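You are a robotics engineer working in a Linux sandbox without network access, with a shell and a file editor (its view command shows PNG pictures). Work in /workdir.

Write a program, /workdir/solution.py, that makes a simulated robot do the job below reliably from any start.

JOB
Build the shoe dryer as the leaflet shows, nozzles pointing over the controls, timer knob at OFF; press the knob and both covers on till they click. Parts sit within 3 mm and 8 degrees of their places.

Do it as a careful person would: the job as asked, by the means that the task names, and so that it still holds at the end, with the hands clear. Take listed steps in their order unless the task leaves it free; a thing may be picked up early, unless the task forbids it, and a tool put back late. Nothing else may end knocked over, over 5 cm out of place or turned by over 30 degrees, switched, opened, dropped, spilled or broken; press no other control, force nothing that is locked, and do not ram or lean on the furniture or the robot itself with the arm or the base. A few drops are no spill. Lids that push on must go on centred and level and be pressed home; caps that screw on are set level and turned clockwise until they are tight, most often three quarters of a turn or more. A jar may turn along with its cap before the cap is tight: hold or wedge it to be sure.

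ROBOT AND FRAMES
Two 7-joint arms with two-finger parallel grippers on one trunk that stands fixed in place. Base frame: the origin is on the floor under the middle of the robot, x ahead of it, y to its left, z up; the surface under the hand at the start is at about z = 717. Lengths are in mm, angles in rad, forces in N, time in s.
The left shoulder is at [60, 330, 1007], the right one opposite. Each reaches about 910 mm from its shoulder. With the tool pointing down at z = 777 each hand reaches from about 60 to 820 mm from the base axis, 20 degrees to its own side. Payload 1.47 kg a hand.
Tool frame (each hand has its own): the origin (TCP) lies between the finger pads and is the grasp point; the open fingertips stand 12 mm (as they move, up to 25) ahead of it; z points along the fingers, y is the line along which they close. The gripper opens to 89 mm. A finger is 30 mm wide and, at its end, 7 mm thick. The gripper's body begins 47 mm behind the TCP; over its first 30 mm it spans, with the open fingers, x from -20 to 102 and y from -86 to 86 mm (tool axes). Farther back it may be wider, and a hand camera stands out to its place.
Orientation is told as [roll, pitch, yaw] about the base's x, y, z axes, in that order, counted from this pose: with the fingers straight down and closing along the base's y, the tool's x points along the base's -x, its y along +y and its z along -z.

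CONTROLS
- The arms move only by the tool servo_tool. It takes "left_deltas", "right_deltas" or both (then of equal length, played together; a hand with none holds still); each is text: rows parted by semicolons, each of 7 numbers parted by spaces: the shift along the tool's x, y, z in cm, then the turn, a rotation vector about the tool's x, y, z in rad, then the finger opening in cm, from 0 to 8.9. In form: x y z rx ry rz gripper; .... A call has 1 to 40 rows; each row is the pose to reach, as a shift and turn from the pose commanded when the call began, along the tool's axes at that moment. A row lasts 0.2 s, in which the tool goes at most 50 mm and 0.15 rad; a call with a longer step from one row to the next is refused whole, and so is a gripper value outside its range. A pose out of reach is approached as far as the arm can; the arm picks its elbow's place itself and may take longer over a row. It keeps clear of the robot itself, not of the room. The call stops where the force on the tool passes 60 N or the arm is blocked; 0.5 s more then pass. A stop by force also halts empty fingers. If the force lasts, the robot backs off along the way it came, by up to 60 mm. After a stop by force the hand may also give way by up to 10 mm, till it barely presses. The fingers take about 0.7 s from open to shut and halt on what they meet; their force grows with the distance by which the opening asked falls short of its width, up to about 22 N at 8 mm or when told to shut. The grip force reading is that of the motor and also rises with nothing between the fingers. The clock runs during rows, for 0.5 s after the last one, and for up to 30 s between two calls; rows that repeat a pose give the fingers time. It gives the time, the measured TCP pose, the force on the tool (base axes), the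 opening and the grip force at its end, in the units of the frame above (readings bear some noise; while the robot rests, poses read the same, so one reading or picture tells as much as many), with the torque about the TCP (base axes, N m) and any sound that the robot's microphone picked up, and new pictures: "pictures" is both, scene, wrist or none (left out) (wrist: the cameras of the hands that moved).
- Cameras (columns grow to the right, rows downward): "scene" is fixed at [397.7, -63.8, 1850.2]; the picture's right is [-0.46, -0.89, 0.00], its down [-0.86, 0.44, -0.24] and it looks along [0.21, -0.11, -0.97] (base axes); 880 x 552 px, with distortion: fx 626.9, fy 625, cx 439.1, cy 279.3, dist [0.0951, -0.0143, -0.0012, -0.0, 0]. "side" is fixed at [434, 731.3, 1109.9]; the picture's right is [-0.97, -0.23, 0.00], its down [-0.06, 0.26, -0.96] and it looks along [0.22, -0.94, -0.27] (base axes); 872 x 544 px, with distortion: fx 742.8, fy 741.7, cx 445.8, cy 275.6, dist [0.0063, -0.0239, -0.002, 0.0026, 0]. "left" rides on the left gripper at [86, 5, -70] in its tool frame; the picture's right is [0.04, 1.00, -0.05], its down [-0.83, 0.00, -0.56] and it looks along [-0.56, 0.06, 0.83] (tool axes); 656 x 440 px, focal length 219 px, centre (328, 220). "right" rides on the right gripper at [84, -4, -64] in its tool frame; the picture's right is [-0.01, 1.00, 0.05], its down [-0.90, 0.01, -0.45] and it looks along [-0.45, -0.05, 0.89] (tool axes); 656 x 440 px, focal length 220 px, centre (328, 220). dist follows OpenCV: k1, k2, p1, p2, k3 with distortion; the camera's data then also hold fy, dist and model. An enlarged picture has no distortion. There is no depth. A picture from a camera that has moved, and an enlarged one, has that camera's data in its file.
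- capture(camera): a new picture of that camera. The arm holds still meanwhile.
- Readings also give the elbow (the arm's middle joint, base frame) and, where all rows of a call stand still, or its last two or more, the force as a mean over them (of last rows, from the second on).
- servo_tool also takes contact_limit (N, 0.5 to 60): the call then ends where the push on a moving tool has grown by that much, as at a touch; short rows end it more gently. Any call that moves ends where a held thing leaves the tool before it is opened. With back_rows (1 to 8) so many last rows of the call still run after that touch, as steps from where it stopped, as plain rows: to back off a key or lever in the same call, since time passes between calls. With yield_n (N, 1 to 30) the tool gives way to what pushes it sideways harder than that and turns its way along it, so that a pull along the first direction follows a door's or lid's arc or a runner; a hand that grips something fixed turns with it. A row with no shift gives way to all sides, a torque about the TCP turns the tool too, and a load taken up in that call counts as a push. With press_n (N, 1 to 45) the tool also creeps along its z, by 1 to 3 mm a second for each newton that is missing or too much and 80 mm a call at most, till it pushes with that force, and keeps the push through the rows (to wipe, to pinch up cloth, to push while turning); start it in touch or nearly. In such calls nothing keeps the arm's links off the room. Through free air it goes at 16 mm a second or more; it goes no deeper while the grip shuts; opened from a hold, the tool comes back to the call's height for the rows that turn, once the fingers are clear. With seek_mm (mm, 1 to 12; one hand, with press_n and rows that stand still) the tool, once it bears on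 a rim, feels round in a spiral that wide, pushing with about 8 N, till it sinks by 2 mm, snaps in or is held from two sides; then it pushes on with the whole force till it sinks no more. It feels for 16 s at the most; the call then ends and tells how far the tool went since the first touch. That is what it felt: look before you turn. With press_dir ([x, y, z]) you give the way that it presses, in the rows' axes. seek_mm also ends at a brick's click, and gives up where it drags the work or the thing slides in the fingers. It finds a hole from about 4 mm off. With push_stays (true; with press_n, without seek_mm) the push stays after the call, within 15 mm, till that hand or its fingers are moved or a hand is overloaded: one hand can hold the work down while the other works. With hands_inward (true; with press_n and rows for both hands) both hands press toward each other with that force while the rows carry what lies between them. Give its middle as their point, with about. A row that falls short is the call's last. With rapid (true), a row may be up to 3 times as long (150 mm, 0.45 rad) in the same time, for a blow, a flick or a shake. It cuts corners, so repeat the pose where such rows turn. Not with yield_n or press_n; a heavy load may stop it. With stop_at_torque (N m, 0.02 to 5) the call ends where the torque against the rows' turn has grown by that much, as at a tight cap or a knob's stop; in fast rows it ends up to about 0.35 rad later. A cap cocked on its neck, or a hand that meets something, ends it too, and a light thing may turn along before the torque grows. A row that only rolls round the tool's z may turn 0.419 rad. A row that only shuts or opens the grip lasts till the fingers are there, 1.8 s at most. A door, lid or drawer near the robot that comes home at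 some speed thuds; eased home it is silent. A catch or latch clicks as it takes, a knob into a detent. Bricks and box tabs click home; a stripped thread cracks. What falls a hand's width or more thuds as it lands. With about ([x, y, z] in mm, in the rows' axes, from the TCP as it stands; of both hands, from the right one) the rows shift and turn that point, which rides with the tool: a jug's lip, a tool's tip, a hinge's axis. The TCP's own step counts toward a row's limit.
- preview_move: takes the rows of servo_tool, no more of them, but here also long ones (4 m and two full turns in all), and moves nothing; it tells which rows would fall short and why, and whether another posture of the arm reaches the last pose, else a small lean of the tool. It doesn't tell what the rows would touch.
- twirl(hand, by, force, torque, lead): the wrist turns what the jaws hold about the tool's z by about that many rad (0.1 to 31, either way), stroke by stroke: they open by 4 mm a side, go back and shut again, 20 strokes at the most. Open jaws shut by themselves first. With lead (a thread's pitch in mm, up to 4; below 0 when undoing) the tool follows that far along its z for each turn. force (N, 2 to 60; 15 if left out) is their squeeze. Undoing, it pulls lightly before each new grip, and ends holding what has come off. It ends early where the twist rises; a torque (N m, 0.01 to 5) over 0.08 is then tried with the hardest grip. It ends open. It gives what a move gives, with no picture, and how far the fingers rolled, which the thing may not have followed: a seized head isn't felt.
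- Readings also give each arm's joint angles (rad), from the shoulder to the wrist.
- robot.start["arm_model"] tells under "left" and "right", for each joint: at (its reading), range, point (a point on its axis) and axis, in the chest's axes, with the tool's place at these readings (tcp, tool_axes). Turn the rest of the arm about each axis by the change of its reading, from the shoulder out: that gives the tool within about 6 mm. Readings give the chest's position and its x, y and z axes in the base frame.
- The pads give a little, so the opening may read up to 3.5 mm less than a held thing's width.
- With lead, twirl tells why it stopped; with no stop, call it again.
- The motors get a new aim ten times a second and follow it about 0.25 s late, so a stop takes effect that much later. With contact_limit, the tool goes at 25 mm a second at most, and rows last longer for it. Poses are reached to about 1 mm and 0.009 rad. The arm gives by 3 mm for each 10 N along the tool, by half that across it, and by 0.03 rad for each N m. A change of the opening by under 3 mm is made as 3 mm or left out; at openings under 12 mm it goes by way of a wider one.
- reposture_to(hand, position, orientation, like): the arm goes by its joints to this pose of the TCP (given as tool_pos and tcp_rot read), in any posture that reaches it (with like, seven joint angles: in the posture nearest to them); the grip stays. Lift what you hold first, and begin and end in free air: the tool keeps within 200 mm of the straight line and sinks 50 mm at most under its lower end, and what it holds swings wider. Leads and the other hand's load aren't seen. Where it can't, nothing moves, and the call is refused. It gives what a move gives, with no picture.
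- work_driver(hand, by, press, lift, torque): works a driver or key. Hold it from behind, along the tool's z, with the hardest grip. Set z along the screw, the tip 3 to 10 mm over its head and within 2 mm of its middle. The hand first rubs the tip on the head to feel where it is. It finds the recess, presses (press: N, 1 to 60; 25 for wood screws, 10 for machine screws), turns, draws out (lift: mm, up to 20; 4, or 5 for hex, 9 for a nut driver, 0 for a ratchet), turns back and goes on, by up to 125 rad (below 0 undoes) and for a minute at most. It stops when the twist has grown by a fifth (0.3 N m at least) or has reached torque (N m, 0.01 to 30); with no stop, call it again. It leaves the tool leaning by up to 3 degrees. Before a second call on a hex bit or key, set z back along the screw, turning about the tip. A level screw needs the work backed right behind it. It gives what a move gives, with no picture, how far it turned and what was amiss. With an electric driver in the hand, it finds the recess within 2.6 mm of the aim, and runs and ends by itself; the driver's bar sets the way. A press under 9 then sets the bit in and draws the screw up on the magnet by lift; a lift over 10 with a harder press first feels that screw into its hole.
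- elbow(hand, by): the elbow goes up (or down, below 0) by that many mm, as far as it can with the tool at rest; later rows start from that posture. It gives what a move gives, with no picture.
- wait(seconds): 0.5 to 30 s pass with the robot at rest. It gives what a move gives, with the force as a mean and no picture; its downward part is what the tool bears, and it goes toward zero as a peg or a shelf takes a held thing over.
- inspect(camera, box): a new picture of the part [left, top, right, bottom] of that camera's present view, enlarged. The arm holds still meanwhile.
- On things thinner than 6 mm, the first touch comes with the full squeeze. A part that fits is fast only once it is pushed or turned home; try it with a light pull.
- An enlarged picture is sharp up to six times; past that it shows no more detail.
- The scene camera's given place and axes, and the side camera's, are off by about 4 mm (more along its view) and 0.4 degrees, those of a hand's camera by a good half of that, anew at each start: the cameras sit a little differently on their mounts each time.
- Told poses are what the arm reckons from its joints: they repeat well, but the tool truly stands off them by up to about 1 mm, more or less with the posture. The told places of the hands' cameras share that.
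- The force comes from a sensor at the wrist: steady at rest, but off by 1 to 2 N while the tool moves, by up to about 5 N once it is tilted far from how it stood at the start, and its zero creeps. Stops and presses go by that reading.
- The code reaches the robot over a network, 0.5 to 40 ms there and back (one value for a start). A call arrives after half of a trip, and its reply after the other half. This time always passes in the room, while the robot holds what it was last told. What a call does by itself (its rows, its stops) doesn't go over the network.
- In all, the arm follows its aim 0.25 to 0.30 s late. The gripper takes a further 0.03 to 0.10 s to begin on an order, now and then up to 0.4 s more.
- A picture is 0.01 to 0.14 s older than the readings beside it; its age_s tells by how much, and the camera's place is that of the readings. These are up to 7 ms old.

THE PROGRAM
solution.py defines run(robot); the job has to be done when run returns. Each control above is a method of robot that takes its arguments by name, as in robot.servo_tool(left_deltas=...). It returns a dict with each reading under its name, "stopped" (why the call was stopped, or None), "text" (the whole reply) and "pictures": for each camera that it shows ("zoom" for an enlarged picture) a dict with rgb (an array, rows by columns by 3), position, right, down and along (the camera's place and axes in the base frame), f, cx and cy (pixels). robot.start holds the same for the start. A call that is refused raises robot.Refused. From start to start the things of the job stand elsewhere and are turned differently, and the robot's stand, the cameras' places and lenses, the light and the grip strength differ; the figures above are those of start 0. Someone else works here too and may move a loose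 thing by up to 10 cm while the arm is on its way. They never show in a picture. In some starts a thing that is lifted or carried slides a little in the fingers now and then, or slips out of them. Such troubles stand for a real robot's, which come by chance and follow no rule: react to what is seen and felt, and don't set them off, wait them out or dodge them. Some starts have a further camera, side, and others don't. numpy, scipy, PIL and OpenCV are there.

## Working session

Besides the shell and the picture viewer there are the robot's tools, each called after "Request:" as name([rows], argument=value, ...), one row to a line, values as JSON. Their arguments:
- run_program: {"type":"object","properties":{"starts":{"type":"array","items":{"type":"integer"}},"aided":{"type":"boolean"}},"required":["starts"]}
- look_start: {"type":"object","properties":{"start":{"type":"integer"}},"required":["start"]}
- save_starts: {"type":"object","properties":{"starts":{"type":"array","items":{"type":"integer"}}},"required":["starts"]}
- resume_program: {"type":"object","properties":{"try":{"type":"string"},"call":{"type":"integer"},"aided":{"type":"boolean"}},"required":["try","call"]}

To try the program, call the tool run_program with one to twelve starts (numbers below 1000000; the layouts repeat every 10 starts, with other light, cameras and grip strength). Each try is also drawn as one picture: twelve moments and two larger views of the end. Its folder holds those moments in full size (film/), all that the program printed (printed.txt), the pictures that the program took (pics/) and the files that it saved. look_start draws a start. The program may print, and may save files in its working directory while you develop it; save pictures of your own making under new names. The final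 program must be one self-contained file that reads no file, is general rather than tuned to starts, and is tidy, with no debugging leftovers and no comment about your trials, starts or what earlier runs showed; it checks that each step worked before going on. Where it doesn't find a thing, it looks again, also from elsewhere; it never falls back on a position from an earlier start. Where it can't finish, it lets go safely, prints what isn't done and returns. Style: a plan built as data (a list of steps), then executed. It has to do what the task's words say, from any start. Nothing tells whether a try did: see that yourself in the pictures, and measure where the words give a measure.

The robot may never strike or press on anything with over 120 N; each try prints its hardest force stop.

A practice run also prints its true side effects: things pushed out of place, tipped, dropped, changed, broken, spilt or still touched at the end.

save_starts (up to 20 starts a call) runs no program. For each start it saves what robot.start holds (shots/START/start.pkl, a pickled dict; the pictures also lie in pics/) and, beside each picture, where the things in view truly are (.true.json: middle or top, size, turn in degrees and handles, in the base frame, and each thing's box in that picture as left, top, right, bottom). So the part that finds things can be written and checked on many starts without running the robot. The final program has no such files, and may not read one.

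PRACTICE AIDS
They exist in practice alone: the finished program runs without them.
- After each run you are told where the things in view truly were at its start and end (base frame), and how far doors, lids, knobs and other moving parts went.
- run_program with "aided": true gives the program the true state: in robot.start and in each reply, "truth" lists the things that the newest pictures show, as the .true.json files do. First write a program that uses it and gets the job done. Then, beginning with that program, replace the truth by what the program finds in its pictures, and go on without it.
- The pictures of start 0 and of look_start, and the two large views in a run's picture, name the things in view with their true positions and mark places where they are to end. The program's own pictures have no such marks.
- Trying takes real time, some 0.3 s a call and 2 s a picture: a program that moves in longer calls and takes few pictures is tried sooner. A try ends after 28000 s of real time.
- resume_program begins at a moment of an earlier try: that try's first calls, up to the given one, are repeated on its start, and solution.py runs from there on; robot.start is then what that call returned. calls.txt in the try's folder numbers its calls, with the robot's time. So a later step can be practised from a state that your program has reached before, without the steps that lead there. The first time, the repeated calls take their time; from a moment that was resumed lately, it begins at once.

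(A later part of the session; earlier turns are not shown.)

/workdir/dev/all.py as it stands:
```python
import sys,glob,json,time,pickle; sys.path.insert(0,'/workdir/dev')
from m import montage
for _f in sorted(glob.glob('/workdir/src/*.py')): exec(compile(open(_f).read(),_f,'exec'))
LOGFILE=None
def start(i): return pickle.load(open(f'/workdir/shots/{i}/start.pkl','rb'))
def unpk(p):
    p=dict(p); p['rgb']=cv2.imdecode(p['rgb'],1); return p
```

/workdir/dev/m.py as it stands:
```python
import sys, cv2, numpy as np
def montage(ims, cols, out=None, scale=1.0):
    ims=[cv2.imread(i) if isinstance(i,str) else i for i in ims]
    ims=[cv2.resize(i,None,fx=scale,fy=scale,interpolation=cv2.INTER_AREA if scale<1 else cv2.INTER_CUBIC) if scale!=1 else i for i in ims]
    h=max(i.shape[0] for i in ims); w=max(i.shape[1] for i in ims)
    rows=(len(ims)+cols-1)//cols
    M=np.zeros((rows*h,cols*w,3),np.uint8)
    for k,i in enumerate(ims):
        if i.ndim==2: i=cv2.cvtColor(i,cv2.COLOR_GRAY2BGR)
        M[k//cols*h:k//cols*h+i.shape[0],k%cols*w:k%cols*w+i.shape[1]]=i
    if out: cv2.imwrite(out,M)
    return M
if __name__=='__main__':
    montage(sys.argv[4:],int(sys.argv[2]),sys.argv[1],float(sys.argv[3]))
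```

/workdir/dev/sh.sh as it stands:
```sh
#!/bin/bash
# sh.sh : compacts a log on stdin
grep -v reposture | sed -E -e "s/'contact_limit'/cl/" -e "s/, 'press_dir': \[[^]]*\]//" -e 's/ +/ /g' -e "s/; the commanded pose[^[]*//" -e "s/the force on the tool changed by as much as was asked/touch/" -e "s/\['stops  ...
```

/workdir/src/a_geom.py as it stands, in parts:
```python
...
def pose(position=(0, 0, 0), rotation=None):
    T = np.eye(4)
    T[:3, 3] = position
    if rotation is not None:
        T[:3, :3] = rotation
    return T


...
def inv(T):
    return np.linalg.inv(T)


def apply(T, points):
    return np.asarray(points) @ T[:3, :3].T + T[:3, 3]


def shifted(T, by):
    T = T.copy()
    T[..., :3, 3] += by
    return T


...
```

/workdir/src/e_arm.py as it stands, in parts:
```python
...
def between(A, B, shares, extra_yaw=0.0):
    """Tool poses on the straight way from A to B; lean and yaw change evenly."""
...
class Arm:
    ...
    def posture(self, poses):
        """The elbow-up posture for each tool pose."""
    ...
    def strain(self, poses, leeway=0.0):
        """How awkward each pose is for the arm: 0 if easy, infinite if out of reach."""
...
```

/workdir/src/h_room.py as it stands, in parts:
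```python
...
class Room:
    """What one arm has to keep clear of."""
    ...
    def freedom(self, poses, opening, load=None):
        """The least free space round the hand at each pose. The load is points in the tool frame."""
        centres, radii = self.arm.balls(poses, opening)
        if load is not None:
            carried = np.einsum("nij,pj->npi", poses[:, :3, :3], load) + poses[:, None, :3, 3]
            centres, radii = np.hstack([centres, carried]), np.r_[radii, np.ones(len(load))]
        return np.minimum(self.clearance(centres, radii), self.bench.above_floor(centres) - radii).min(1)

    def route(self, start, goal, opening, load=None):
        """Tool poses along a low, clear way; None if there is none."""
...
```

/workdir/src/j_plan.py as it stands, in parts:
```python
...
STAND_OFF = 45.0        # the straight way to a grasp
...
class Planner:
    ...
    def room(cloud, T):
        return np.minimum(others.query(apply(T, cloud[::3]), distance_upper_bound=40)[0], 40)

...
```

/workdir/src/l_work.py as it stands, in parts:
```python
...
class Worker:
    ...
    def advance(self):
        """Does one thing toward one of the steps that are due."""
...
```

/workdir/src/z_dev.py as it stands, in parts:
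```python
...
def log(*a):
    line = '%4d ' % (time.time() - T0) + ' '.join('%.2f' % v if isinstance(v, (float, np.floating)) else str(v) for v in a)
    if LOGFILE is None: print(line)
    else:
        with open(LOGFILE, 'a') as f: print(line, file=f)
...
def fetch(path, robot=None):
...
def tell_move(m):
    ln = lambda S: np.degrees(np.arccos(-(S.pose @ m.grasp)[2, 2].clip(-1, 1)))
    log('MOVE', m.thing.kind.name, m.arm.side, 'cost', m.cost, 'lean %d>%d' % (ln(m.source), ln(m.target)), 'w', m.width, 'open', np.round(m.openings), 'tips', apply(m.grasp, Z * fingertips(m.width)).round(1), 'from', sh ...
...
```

```bash
cd /workdir && for r in 37 47; do echo "== $r"; grep -E "MOVE|TROUBLE|FITTED|==== turn|misfit" runs/021_start$r/log.txt | awk '/done 12/{f=1} f' | head -44 | dev/sh.sh 200; done
```

```text
== 37
 908 ==== turn 12 call 582 done 12 missing ['peg', 'peg']
 916 MOVE long tube right cost 12.57 lean 9>38 w 29.81 open [46. 39.] tips [ 0. 0.7 130.2] from [ 732.4 -148.9 735.6] yaw 57.6 tilt 0.1 to board [915.8 4.4 744.3] yaw 108.4 tilt 28.6 short 3
 926 MOVE long tube right cost 12.57 lean 9>38 w 29.81 open [46. 39.] tips [ 0. 0.7 130.2] from [ 732.4 -148.9 735.6] yaw 57.6 tilt 0.1 to board [915.8 4.4 744.3] yaw 108.4 tilt 28.6 short 3
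 985 misfit long tube 0.87 528.62 [-1.91 0.48 0.67] [1.19 0.48 0.17] 111 TRUE off [-0.5 1. 0.3] yaw 58.0 tilt 0
1004 misfit long tube 0.85 572.66 [0.19 0.16 0.41] [ 0.34 0.04 -0.03] 113 TRUE off [0.3 0.6 0.1] yaw 58.0 tilt 0
1004 FITTED long tube False
1017 ==== turn 13 call 640 done 13 missing ['peg']
1018 MOVE long tube right cost 3.30 lean 30>30 w 29.81 open [46. 39.] tips [ 0. -5.3 117.2] from [ 808. -196.5 735.6] yaw 57.5 tilt 0.0 to seat [ 786.7 -317.3 785.8] yaw 57.5 tilt 0.0 short 0
1023 MOVE long tube right cost 3.30 lean 30>30 w 29.81 open [46. 39.] tips [ 0. -5.3 117.2] from [ 808. -196.5 735.6] yaw 57.5 tilt 0.0 to seat [ 786.7 -317.3 785.8] yaw 57.5 tilt 0.0 short 0
1047 misfit long tube 0.98 546.04 [0.35 0.05 0.7 ] [ 0.02 -0.11 0.09] 122 TRUE off [0.6 0.8 0.3] yaw 58.0 tilt 0
1047 FITTED long tube False
1054 ==== turn 14 call 669 done 14 missing ['peg']
1054 MOVE nozzle right cost 2.89 lean 0>0 w 39.81 open [56. 49.] tips [ 0. -24.7 40.7] from [ 445.8 -599.1 735.6] yaw -32.3 tilt 0.2 to seat [ 707.7 -441.5 848.7] yaw -122.5 tilt 0.0 short 0
1058 MOVE nozzle right cost 2.39 lean 1>0 w 39.81 open [56. 49.] tips [ 0. -24.7 40.7] from [ 448.1 -597.6 736.2] yaw -32.4 tilt 1.3 to seat [ 707.7 -441.5 848.7] yaw -122.5 tilt 0.0 short 0
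1082 misfit nozzle 0.97 425.07 [0.11 0.07 0.94] [ 0.25 -0.03 -0.03] 129 TRUE off [ 1.3 -0.2 1.1] yaw -122.0 tilt 0
1082 FITTED nozzle False
1090 ==== turn 15 call 703 done 15 missing ['peg']
1091 MOVE nozzle right cost 6.74 lean 29>30 w 39.81 open [56. 56.] tips [ 0. -26.5 59.7] from [778.6 -75.7 735.7] yaw 147.3 tilt 0.1 to holder [ 522.6 -645.4 735.6] yaw -32.4 tilt 0.1 short 0.00
1095 MOVE nozzle right cost 6.74 lean 29>30 w 39.81 open [56. 56.] tips [ 0. -26.5 59.7] from [778.6 -75.7 735.7] yaw 147.3 tilt 0.1 to holder [ 522.6 -645.4 735.6] yaw -32.4 tilt 0.1 short 0.00
1144 ==== turn 16 call 742 done 15 missing ['peg']
1144 MOVE nozzle right cost 2.89 lean 0>0 w 39.81 open [56. 49.] tips [ 0. -24.7 40.7] from [ 523.8 -645.9 736.5] yaw -32.4 tilt 0.7 to seat [ 668.2 -503.6 848.7] yaw -122.5 tilt 0.0 short 0
1149 MOVE nozzle right cost 2.39 lean 1>0 w 39.81 open [56. 49.] tips [ 0. -24.7 40.7] from [ 523.8 -645.7 736.1] yaw -32.4 tilt 1.4 to seat [ 668.2 -503.6 848.7] yaw -122.5 tilt 0.0 short 0
1183 misfit nozzle 0.97 426.38 [0.29 0.1 1.13] [ 0.21 -0. -0.18] 144 TRUE off [ 1. -0.5 1.2] yaw -122.0 tilt 0
1183 FITTED nozzle False
1191 ==== turn 17 call 778 done 16 missing ['peg']
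1191 MOVE nozzle right cost 7.47 lean 10>50 w 39.81 open [56. 56.] tips [ 0. -31.8 60.8] from [ 467.1 -690.5 742.1] yaw 47.1 tilt 60.7 to holder [ 447.4 -597.2 735.6] yaw -32.4 tilt 0.1 short 0.00
1199 MOVE nozzle right cost 6.96 lean 10>50 w 39.81 open [56. 56.] tips [ 0. -31.8 60.8] from [ 469.1 -690.8 742.3] yaw 46.8 tilt 60.4 to holder [ 447.4 -597.2 735.6] yaw -32.4 tilt 0.1 short 0.00
1233 ==== turn 18 call 815 done 16 missing []
1234 MOVE nozzle right cost 2.96 lean 9>10 w 39.81 open [56. 49.] tips [ 0. -20.5 42.8] from [ 448. -597.5 736.1] yaw -32.2 tilt 0.1 to seat [ 747.2 -379.4 908.4] yaw -122.5 tilt 0.0 short 0
1239 MOVE nozzle right cost 2.48 lean 11>10 w 39.81 open [56. 49.] tips [ 0. -20.5 42.8] from [ 448. -597.8 736. ] yaw -32.4 tilt 1.3 to seat [ 747.2 -379.4 908.4] yaw -122.5 tilt 0.0 short 0
1270 misfit nozzle 0.97 414.72 [0.36 0.2 1.38] [-0.19 0.03 0.03] 158 TRUE off [1.3 0.4 1.1] yaw -122.0 tilt 0
1270 FITTED nozzle False
1279 ==== turn 19 call 855 done 17 missing []
1280 MOVE nozzle right cost 18.21 lean 52>52 w 29.81 open [56. 56.] tips [ 1.2 2.3 36.9] from [830.8 -40.2 742.2] yaw 42.8 tilt 60.8 to board [ 638.5 -123.7 742.2] yaw 147.4 tilt 60.8 short 0.00
1291 MOVE nozzle right cost 17.65 lean 52>52 w 29.81 open [56. 56.] tips [ 1.2 2.3 36.9] from [830.1 -40.5 743.5] yaw 42.8 tilt 61.5 to board [ 638.5 -123.7 742.2] yaw 147.4 tilt 60.8 short 0.00
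1334 ==== turn 20 call 902 done 17 missing []
1335 MOVE nozzle right cost 8.76 lean 11>50 w 39.81 open [56. 56.] tips [ 0. -33.6 56.6] from [ 638.7 -124.1 743.8] yaw 147.4 tilt 61.2 to holder [ 447.4 -597.2 735.6] yaw -32.4 tilt 0.1 short 0.00
1335 TROUBLE the right hand did not get there: there is no clear way
1337 ==== turn 21 call 905 done 17 missing []
1338 MOVE nozzle right cost 8.76 lean 11>50 w 39.81 open [56. 56.] tips [ 0. -33.6 56.6] from [ 638.7 -124.1 743.8] yaw 147.4 tilt 61.2 to holder [ 447.4 -597.2 735.6] yaw -32.4 tilt 0.1 short 0.00
1338 TROUBLE the right hand did not get there: there is no clear way
1341 ==== turn 22 call 908 done 17 missing []
1341 MOVE nozzle right cost 8.76 lean 11>50 w 39.81 open [56. 56.] tips [ 0. -33.6 56.6] from [ 638.7 -124.1 743.8] yaw 147.4 tilt 61.2 to holder [ 447.4 -597.2 735.6] yaw -32.4 tilt 0.1 short 0.00
1341 TROUBLE the right hand did not get there: there is no clear way
== 47
 842 ==== turn 12 call 560 done 12 missing ['peg', 'peg']
 849 MOVE long tube right cost 8.91 lean 9>41 w 23.66 open [40. 33.] tips [ -0.7 0. 130.3] from [ 731.8 -149.4 736.8] yaw 57.4 tilt 0.1 to board [968.3 -44.3 747.5] yaw -71.2 tilt 40.1 short 3
 856 MOVE long tube right cost 8.91 lean 9>41 w 23.66 open [40. 33.] tips [ -0.7 0. 130.3] from [ 731.8 -149.4 736.8] yaw 57.4 tilt 0.1 to board [968.3 -44.3 747.5] yaw -71.2 tilt 40.1 short 3
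 937 misfit long tube 0.86 500.83 [-1.37 -0.91 1.26] [ 0.25 0.79 -0.02] 132 TRUE off [-0.6 -0.8 1.1] yaw 58.0 tilt 0
 937 FITTED long tube False
 954 ==== turn 13 call 617 done 13 missing ['peg']
 954 MOVE long tube right cost 3.30 lean 29>29 w 29.72 open [46. 39.] tips [ 0. -5.3 116.8] from [ 807.1 -197.2 736.8] yaw 57.4 tilt 0.1 to seat [ 786. -317.6 786.8] yaw 57.6 tilt 0.0 short 0
 961 MOVE long tube right cost 3.30 lean 29>29 w 29.72 open [46. 39.] tips [ 0. -5.3 116.8] from [ 807.1 -197.2 736.8] yaw 57.4 tilt 0.1 to seat [ 786. -317.6 786.8] yaw 57.6 tilt 0.0 short 0
 989 misfit long tube 0.98 534.92 [0.37 0.31 0.55] [ 0.02 -0.02 -0.32] 144 TRUE off [-0.7 0.7 0.4] yaw 57.0 tilt 0
 989 FITTED long tube False
1002 ==== turn 14 call 653 done 14 missing []
1002 MOVE nozzle right cost 2.89 lean 1>0 w 39.70 open [56. 49.] tips [ 0. -24.6 40.5] from [ 447.1 -596.7 738. ] yaw -32.7 tilt 1.6 to seat [ 707.3 -441.5 849.6] yaw -122.4 tilt 0.0 short 0
1008 MOVE nozzle right cost 2.39 lean 1>0 w 39.70 open [56. 49.] tips [ 0. -24.6 40.5] from [ 448. -598.2 737. ] yaw -32.4 tilt 1.1 to seat [ 707.3 -441.5 849.6] yaw -122.4 tilt 0.0 short 0
1037 misfit nozzle 0.97 430.44 [ 3.01 -1.51 1.08] [-0.06 -0.13 0.74] 153 TRUE off [ 1. -0.2 1.6] yaw -123.0 tilt 0
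1057 misfit nozzle 0.97 423.12 [ 2.89 -0.45 1.38] [-0.15 0.03 -0.05] 155 TRUE off [ 0.2 -1.3 2. ] yaw -122.0 tilt 0
1057 TROUBLE the nozzle is not home
1067 ==== turn 15 call 699 done 14 missing []
1071 misfit nozzle 0.99 374.37 [ 1.3 -0.1 2.09] [-0.19 0.3 -0.35] 160 TRUE off [-0.2 -0.7 2.6] yaw -122.0 tilt 0
1089 misfit nozzle 0.94 439.57 [0.69 0.16 1.18] [-0.35 -0.16 -0.57] 162 TRUE off [0.4 0.1 2.3] yaw -122.0 tilt 0
1089 FITTED nozzle False
1096 ==== turn 16 call 721 done 15 missing []
1097 MOVE nozzle right cost 6.73 lean 29>29 w 39.70 open [56. 56.] tips [ 0. -26.4 59.5] from [777.5 -77.3 736.9] yaw 147.9 tilt 0.3 to holder [ 447.3 -597.1 736.8] yaw 147.6 tilt 0.1 short 0.00
1104 MOVE nozzle right cost 6.73 lean 29>29 w 39.70 open [56. 56.] tips [ 0. -26.4 59.5] from [777.5 -77.3 736.9] yaw 147.9 tilt 0.3 to holder [ 447.3 -597.1 736.8] yaw 147.6 tilt 0.1 short 0.00
1141 ==== turn 17 call 759 done 15 missing []
1141 MOVE nozzle right cost 2.89 lean 0>0 w 39.70 open [56. 49.] tips [ 0. -24.6 40.5] from [ 448.1 -598. 735.4] yaw 147.2 tilt 0.2 to seat [ 668. -503.5 849.6] yaw -122.4 tilt 0.0 short 0
1147 MOVE nozzle right cost 2.39 lean 0>0 w 39.70 open [56. 49.] tips [ 0. -24.6 40.5] from [ 448.2 -597.9 737. ] yaw 147.7 tilt 1.0 to seat [ 668. -503.5 849.6] yaw -122.4 tilt 0.0 short 0
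1171 misfit nozzle 0.97 429.13 [-0.08 -0.04 0.55] [-0.08 0.03 -0.45] 176 TRUE off [ 0.6 -0.7 1.7] yaw -123.0 tilt 0
1171 FITTED nozzle False
1183 ==== turn 18 call 796 done 16 missing []
1183 MOVE nozzle right cost 7.76 lean 20>40 w 39.70 open [56. 56.] tips [ 0. -31.4 58.5] from [ 466. -688.8 743.3] yaw 47.1 tilt 60.7 to holder [ 522.7 -645.1 736.8] yaw -32.4 tilt 0.1 short 0.00
1184 TROUBLE the right hand did not get there: there is no clear way
1186 ==== turn 19 call 798 done 16 missing []
1186 MOVE nozzle right cost 7.76 lean 20>40 w 39.70 open [56. 56.] tips [ 0. -31.4 58.5] from [ 466. -688.8 743.3] yaw 47.1 tilt 60.7 to holder [ 522.7 -645.1 736.8] yaw -32.4 tilt 0.1 short 0.00
1187 TROUBLE the right hand did not get there: there is no clear way
1189 ==== turn 20 call 800 done 16 missing []
1189 MOVE nozzle right cost 7.76 lean 20>40 w 39.70 open [56. 56.] tips [ 0. -31.4 58.5] from [ 466. -688.8 743.3] yaw 47.1 tilt 60.7 to holder [ 522.7 -645.1 736.8] yaw -32.4 tilt 0.1 short 0.00
1190 TROUBLE the right hand did not get there: there is no clear way
1192 ==== turn 21 call 802 done 16 missing []
1192 MOVE nozzle right cost 7.76 lean 20>40 w 39.70 open [56. 56.] tips [ 0. -31.4 58.5] from [ 466. -688.8 743.3] yaw 47.1 tilt 60.7 to holder [ 522.7 -645.1 736.8] yaw -32.4 tilt 0.1 short 0.00
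1192 TROUBLE the right hand did not get there: there is no clear way
1195 ==== turn 22 call 804 done 16 missing []
1196 MOVE nozzle right cost 7.76 lean 20>40 w 39.70 open [56. 56.] tips [ 0. -31.4 58.5] from [ 466. -688.8 743.3] yaw 47.1 tilt 60.7 to holder [ 522.7 -645.1 736.8] yaw -32.4 tilt 0.1 short 0.00
1196 TROUBLE the right hand did not get there: there is no clear way
1198 ==== turn 23 call 806 done 16 missing []
```

```bash
cd /workdir && grep -E "MOVE|TROUBLE|FITTED|==== turn|close|clutter" runs/021_start20/log.txt | awk '/clutter/{print} /done 4/{f=1} f' | head -50 | dev/sh.sh 200; ls runs/021_start20/ov | head -80 | tr '\n' ' '
```

```text
 231 clutter 4902 [-212. 192. 8.] [228. 390. 259.]
 231 clutter 48 [603. 491. 227.] [636. 533. 371.]
 231 clutter 293 [475. 52. 12.] [565. 123. 258.]
 232 clutter 4902 [-212. 192. 8.] [228. 390. 259.]
 232 clutter 48 [603. 491. 227.] [636. 533. 371.]
 232 clutter 293 [475. 52. 12.] [565. 123. 258.]
 478 ==== turn 4 call 243 done 4 missing []
 478 MOVE cedar cover right cost 3.71 lean 0>0 w 41.29 open [57. 50.] tips [ 0. -0. 6.4] from [ 581.9 -581.3 726.3] yaw 3.1 tilt 0.0 to seat [ 688.5 -302.4 772. ] yaw 76.9 tilt 0.0 short 0
 485 close cedar cover 0.07 339.20 1.60 [ 0.43 -3.08 -0.33] [ 582.3 -584.4 726. ] yaw 3.7 tilt 0.2 38 
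 488 MOVE cedar cover right cost 9.93 lean 22>22 w 29.80 open [51. 51.] tips [-4.1 0.3 13.7] from [ 548.7 -533.1 726.3] yaw 5.8 tilt 0.0 to board [ 593.7 -175.8 726.3] yaw -58.1 tilt 0.0 short 0.00
 494 close cedar cover 0.98 346.89 0.69 [-0.33 -0.16 -0.02] [ 548.4 -533.2 726.3] yaw 5.9 tilt 0.3 39 
 494 MOVE cedar cover right cost 9.93 lean 22>22 w 29.80 open [51. 51.] tips [-4.1 0.3 13.7] from [ 548.7 -533.1 726.3] yaw 5.8 tilt 0.0 to board [ 593.7 -175.8 726.3] yaw -58.1 tilt 0.0 short 0.00
 500 TROUBLE the right hand did not get there: there is no clear way
 515 ==== turn 5 call 270 done 4 missing []
 518 MOVE cedar cover right cost 9.39 lean 22>22 w 29.80 open [51. 51.] tips [-4.1 0.3 13.7] from [ 548.8 -533.5 726.5] yaw 6.4 tilt 0.2 to board [601.9 -8.3 726.3] yaw -103.1 tilt 0.0 short 0.00
 527 close cedar cover 0.98 346.99 0.69 [0.21 0. 0.03] [ 549. -533.5 726.5] yaw 6.8 tilt 0.2 42 
 527 MOVE cedar cover right cost 9.39 lean 22>22 w 29.80 open [51. 51.] tips [-4.1 0.3 13.7] from [ 548.8 -533.5 726.5] yaw 6.4 tilt 0.2 to board [601.9 -8.3 726.3] yaw -103.1 tilt 0.0 short 0.00
 534 TROUBLE the right hand did not get there: there is no clear way
 550 ==== turn 6 call 295 done 4 missing []
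 553 MOVE cedar cover right cost 9.91 lean 22>22 w 29.80 open [51. 51.] tips [-4.1 0.3 13.7] from [ 548.9 -533.1 726.2] yaw 6.6 tilt 0.0 to board [ 593.7 -175.8 726.3] yaw -58.1 tilt 0.0 short 0.00
 562 close cedar cover 0.97 346.79 0.69 [-0.09 -0.7 0.13] [ 548.8 -533.8 726.3] yaw 7.0 tilt 0.3 46 
 562 MOVE cedar cover right cost 9.91 lean 22>22 w 29.80 open [51. 51.] tips [-4.1 0.3 13.7] from [ 548.9 -533.1 726.2] yaw 6.6 tilt 0.0 to board [ 593.7 -175.8 726.3] yaw -58.1 tilt 0.0 short 0.00
 570 TROUBLE the right hand did not get there: there is no clear way
 587 ==== turn 7 call 320 done 4 missing []
 590 MOVE cedar cover right cost 9.34 lean 22>22 w 29.80 open [51. 51.] tips [-4.1 0.3 13.7] from [ 548.9 -533.4 726.4] yaw 7.2 tilt 0.1 to board [601.9 -8.3 726.3] yaw 76.9 tilt 0.0 short 0.00
 598 close cedar cover 0.90 244.22 0.65 [-0.28 0.1 -0.09] [ 548.6 -533.3 726.3] yaw 7.9 tilt 0.2 50 
 598 MOVE cedar cover right cost 9.34 lean 22>22 w 29.80 open [51. 51.] tips [-4.1 0.3 13.7] from [ 548.9 -533.4 726.4] yaw 7.2 tilt 0.1 to board [601.9 -8.3 726.3] yaw 76.9 tilt 0.0 short 0.00
 606 TROUBLE the right hand did not get there: there is no clear way
 621 ==== turn 8 call 344 done 4 missing []
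 621 MOVE cedar cover right cost 6.66 lean 10>10 w 29.80 open [46. 39.] tips [-0.3 0. 9.7] from [ 548.3 -533.3 727.2] yaw 8.6 tilt 0.2 to seat [ 688.5 -302.4 772. ] yaw 76.9 tilt 0.0 short 0
 625 close cedar cover 0.86 50.88 1.84 [-2.02 -6.16 -0.16] [ 546.2 -539.5 727. ] yaw -11.7 tilt 2.8 54 
 629 TROUBLE the cedar cover cannot be put in place as it lies
 639 ==== turn 9 call 355 done 4 missing []
 642 MOVE cedar cover right cost 9.31 lean 25>22 w 29.80 open [51. 51.] tips [-4.1 0.3 13.7] from [ 549.7 -537.6 727.6] yaw 10.2 tilt 2.8 to board [ 593.7 -175.8 726.3] yaw 76.9 tilt 0.0 short 0.00
 652 close cedar cover 0.97 348.07 0.67 [-1.66 4.86 -1.2 ] [ 548. -532.7 726.4] yaw 9.5 tilt 0.3 57 
 652 MOVE cedar cover right cost 5.35 lean 9>10 w 29.80 open [46. 39.] tips [-0.3 0. 9.7] from [ 548. -532.7 726.5] yaw 9.5 tilt 0.3 to seat [ 688.5 -302.4 772. ] yaw 76.9 tilt 0.0 short 0
 660 close cedar cover 0.60 12.62 2.09 [ 2.11 -3.31 -0.08] [ 550.1 -536. 726.4] yaw 6.3 tilt 0.8 58 
 664 MOVE cedar cover right cost 10.06 lean 23>22 w 29.80 open [51. 51.] tips [-4.1 0.3 13.7] from [ 550.1 -536. 726.6] yaw 6.3 tilt 0.8 to board [ 593.7 -175.8 726.3] yaw 76.9 tilt 0.0 short 0.00
 669 close cedar cover 0.90 266.27 0.62 [-1.87 3.03 -0.2 ] [ 548.3 -533. 726.4] yaw 9.2 tilt 0.2 59 
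 669 MOVE cedar cover right cost 10.06 lean 23>22 w 29.80 open [51. 51.] tips [-4.1 0.3 13.7] from [ 550.1 -536. 726.6] yaw 6.3 tilt 0.8 to board [ 593.7 -175.8 726.3] yaw 76.9 tilt 0.0 short 0.00
 678 TROUBLE the right hand did not get there: there is no clear way
 691 ==== turn 10 call 389 done 4 missing []
 692 MOVE cedar cover right cost 6.57 lean 10>10 w 29.80 open [46. 39.] tips [-0.3 0. 9.7] from [ 548.3 -533.2 726.1] yaw 9.6 tilt 0.1 to seat [ 688.5 -302.4 772. ] yaw 76.9 tilt 0.0 short 0
 696 close cedar cover 0.98 1.92 6.21 [-0.79 1.22 -0.1 ] [ 547.5 -532. 726. ] yaw 2.7 tilt 0.3 62 
 699 MOVE cedar cover right cost 9.47 lean 22>22 w 29.80 open [51. 51.] tips [-4.1 0.3 13.7] from [ 547.5 -532. 726.5] yaw 2.7 tilt 0.3 to board [601.9 -8.3 726.3] yaw 76.9 tilt 0.0 short 0.00
 703 close cedar cover 0.91 259.29 0.64 [ 0.8 -0.97 -0.32] [ 548.3 -532.9 726.1] yaw 9.9 tilt 0.2 63 
 703 MOVE cedar cover right cost 5.49 lean 10>10 w 29.80 open [46. 39.] tips [-0.3 0. 9.7] from [ 548.3 -532.9 726.4] yaw 9.9 tilt 0.2 to seat [ 688.5 -302.4 772. ] yaw 76.9 tilt 0.0 short 0
 706 close cedar cover 0.50 27.61 1.84 [-1.16 -7.56 0.37] [ 547.2 -540.5 726.8] yaw -3.0 tilt 0.3 64 
 710 MOVE cedar cover right cost 10.06 lean 22>22 w 29.80 open [51. 51.] tips [-2.4 0.3 9. ] from [ 547.2 -540.5 726.8] yaw -3.0 tilt 0.3 to board [601.9 -8.3 726.3] yaw 76.9 tilt 0.0 short 0.00
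 714 close cedar cover 0.94 315.71 0.49 [ 1.23 7.86 -0.53] [ 548.4 -532.6 726.3] yaw 9.9 tilt 0.3 65 
001_survey.jpg 002_close.jpg 003_hand.jpg 004_seat.jpg 005_hand.jpg 006_seat.jpg 007_fitted.jpg 008_review.jpg 009_review.jpg 010_review.jpg 011_close.jpg 012_hand.jpg 013_seat.jpg 014_hand.jpg 015_seat.jpg 016_fitted.jpg 017_review.jpg 018_review.jpg 019_close.jpg 020_hand.jpg 021_seat.jpg 022_hand.jpg 023_seat.jpg 024_fitted.jpg 025_review.jpg 026_review.jpg 027_close.jpg 028_hand.jpg 029_seat.jpg 030_hand.jpg 031_seat.jpg 032_fitted.jpg 033_seat.jpg 034_fitted.jpg 035_review.jpg 036_review.jpg 037_review.jpg 038_close.jpg 039_close.jpg 040_hand.jpg 041_review.jpg 042_close.jpg 043_hand.jpg 044_review.jpg 045_review.jpg 046_close.jpg 047_hand.jpg 048_review.jpg 049_review.jpg 050_close.jpg 051_hand.jpg 052_review.jpg 053_review.jpg 054_close.jpg 055_review.jpg 056_review.jpg 057_close.jpg 058_close.jpg 059_close.jpg 060_hand.jpg 061_review.jpg 062_close.jpg 063_close.jpg 064_close.jpg 065_close.jpg 066_review.jpg 067_close.jpg 068_close.jpg 069_close.jpg 070_close.jpg 071_review.jpg 072_review.jpg 073_close.jpg 074_review.jpg 075_review.jpg 076_close.jpg 077_hand.jpg 078_review.jpg 
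```

```bash
cd /workdir && cat > dev/t_route.py <<'E'
exec(open('/workdir/dev/all.py').read())
w,=fetch(sys.argv[1]); b=w.bench
class Done(Exception): pass
def why(room,A,B,opening,load=None):
    arm=room.arm
    print('route', room.route(A,B,opening,load) is not None)
    for laps in (0,1,-1):
        poses=between(shifted(A,Z*30),shifted(B,Z*30),np.linspace(0,1,11),2*np.pi*laps); p=arm.posture(poses)
        print(laps,'roll',p['roll'].round(1),'\n  strain',arm.strain(poses,1.0).round(1))
        if laps==0: print('  slack',p['slack'].round(),'bend',p['bend'].round(1),'twist',p['twist'].round(1))
        print('  free',room.freedom(poses,opening,load).round())
    print('ends',room.freedom(np.array([A,B]),opening,load), arm.strain(np.array([A,B])))
def take(m):
    tell_move(m); arm=m.arm
    why(Room(b,arm),arm.aim,m.thing.pose@m.grasp@pose(-Z*STAND_OFF),m.openings[0])
    load=apply(inv(m.grasp),m.thing.kind.shape.cloud[::5])
    why(Room(b,arm,(m.thing,)),shifted(m.thing.pose@m.grasp,Z*30),shifted(m.target.pose@m.grasp,Z*m.target.rise),m.width,load)
    raise Done
w.take=take
try: w.advance()
except (Done,Trouble) as e: log('end',e)
E
python3 dev/t_route.py runs/021_start37/ck/0902.pkl | head -13; python3 dev/t_route.py runs/021_start47/ck/0796.pkl | head -13;  python3 dev/t_route.py runs/021_start20/ck/0270.pkl | tail -13; python3 dev/m.py v/a.png 3 0.7 runs/021_start20/ov/{039_close,040_hand,041_review,054_close,058_close,062_close}.jpg
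```

```text
   0 MOVE nozzle right cost 8.76 lean 11>50 w 39.81 open [56. 56.] tips [  0.  -33.6  56.6] from [ 638.7 -124.1  743.8] yaw 147.4 tilt 61.2 to holder [ 447.4 -597.2  735.6] yaw -32.4 tilt 0.1 short 0.00
route False
0 roll [1.2 1.1 1.  0.9 0.8 0.7 0.7 0.6 0.6 0.6 0.5] 
  strain [ 0.  0.  0.  0.  0.  0.  0.  0.  0.  0. inf]
  slack [318. 311. 296. 274. 245. 211. 174. 133.  90.  45.  -2.] bend [1.5 1.4 1.3 1.2 1.2 1.1 1.1 1.2 1.2 1.3 1.6] twist [0.  0.  0.  0.  0.1 0.1 0.1 0.1 0.1 0.1 0.1]
  free [14. 14. 14. 14. 14. 14. 14. 14. 14. 14. 14.]
1 roll [ 1.2  1.7  2.2  2.8 -3.  -2.4 -1.8 -1.3 -0.7 -0.1  0.5] 
  strain [0.  0.  0.2 inf inf 0.5 0.  0.  0.  0.  inf]
  free [14. 14. 14. 14. 14. 14. 14. 14. 14. 14. 14.]
-1 roll [ 1.2  0.4 -0.3 -1.  -1.7 -2.4 -3.1  2.5  1.9  1.2  0.5] 
  strain [0.  0.  0.  0.  0.  0.5 inf 0.6 0.  0.  inf]
  free [14. 14. 14. 14. 14. 14. 14. 14. 14. 14. 14.]
ends [14. 14.] [ 0. inf]
   1 MOVE nozzle right cost 7.76 lean 20>40 w 39.70 open [56. 56.] tips [  0.  -31.4  58.5] from [ 466.  -688.8  743.3] yaw 47.1 tilt 60.7 to holder [ 522.7 -645.1  736.8] yaw -32.4 tilt 0.1 short 0.00
route False
0 roll [ 1.2  1.2  1.1  1.   0.9  0.8  0.6  0.5  0.3  0.2 -0. ] 
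  strain [ 0.  0.  0.  0.  0.  0.  0.  0.  0.  0. inf]
  slack [318. 315. 303. 283. 255. 221. 182. 139.  93.  44.  -6.] bend [1.5 1.4 1.3 1.3 1.2 1.2 1.3 1.3 1.4 1.5 1.8] twist [0. 0. 0. 0. 0. 0. 0. 0. 0. 0. 0.]
  free [14. 14. 14. 14. 14. 14. 14. 14. 14. 14. 14.]
1 roll [ 1.2  1.8  2.4  2.9 -2.8 -2.3 -1.9 -1.4 -0.9 -0.5 -0. ] 
  strain [0.  0.  0.4 inf inf 0.4 0.  0.  0.  0.  inf]
  free [14. 14. 14. 14. 14. 14. 14. 14. 14. 14. 14.]
-1 roll [ 1.2  0.6 -0.1 -0.8 -1.6 -2.3 -3.1  2.4  1.6  0.8 -0. ] 
  strain [0.  0.  0.  0.  0.  0.4 inf 0.4 0.  0.  inf]
  free [14. 14. 14. 14. 14. 14. 14. 14. 14. 14. 14.]
ends [14. 14.] [ 0. inf]
route False
0 roll [-2.  -2.3 -2.7  3.   2.5  2.   1.6  1.3  1.   0.7  0.5] 
  strain [0.  0.4 inf inf 1.2 0.3 0.  0.  0.  0.  0. ]
  slack [232. 257. 275. 283. 277. 258. 230. 194. 152. 105.  55.] bend [0.6 0.5 0.4 0.3 0.4 0.4 0.5 0.7 0.8 1.  1.2] twist [0.7 0.6 0.5 0.2 0.  0.2 0.4 0.4 0.4 0.4 0.4]
  free [-0.  1. -1.  7. 14. 14. 14. 14. 14. 14. 14.]
1 roll [-2.  -1.7 -1.5 -1.4 -1.3 -1.2 -0.9 -0.6 -0.3  0.1  0.5] 
  strain [0.  0.1 0.4 0.7 0.6 0.3 0.  0.  0.  0.  0. ]
  free [-0.  5. -1. 11. 14. 14. 14. 14. 14. 14. 14.]
-1 roll [-2.  -2.9  2.3  1.1 -0.  -1.2 -2.2 -3.1  2.2  1.4  0.5] 
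  strain [0.  inf 0.7 0.7 0.6 0.3 0.2 inf 0.2 0.  0. ]
  free [-0.  0. -0.  7. 14. 14. 14. 14. 14. 14. 14.]
ends [ 1.15 14.  ] [0.03 0.  ]
   4 end 
```

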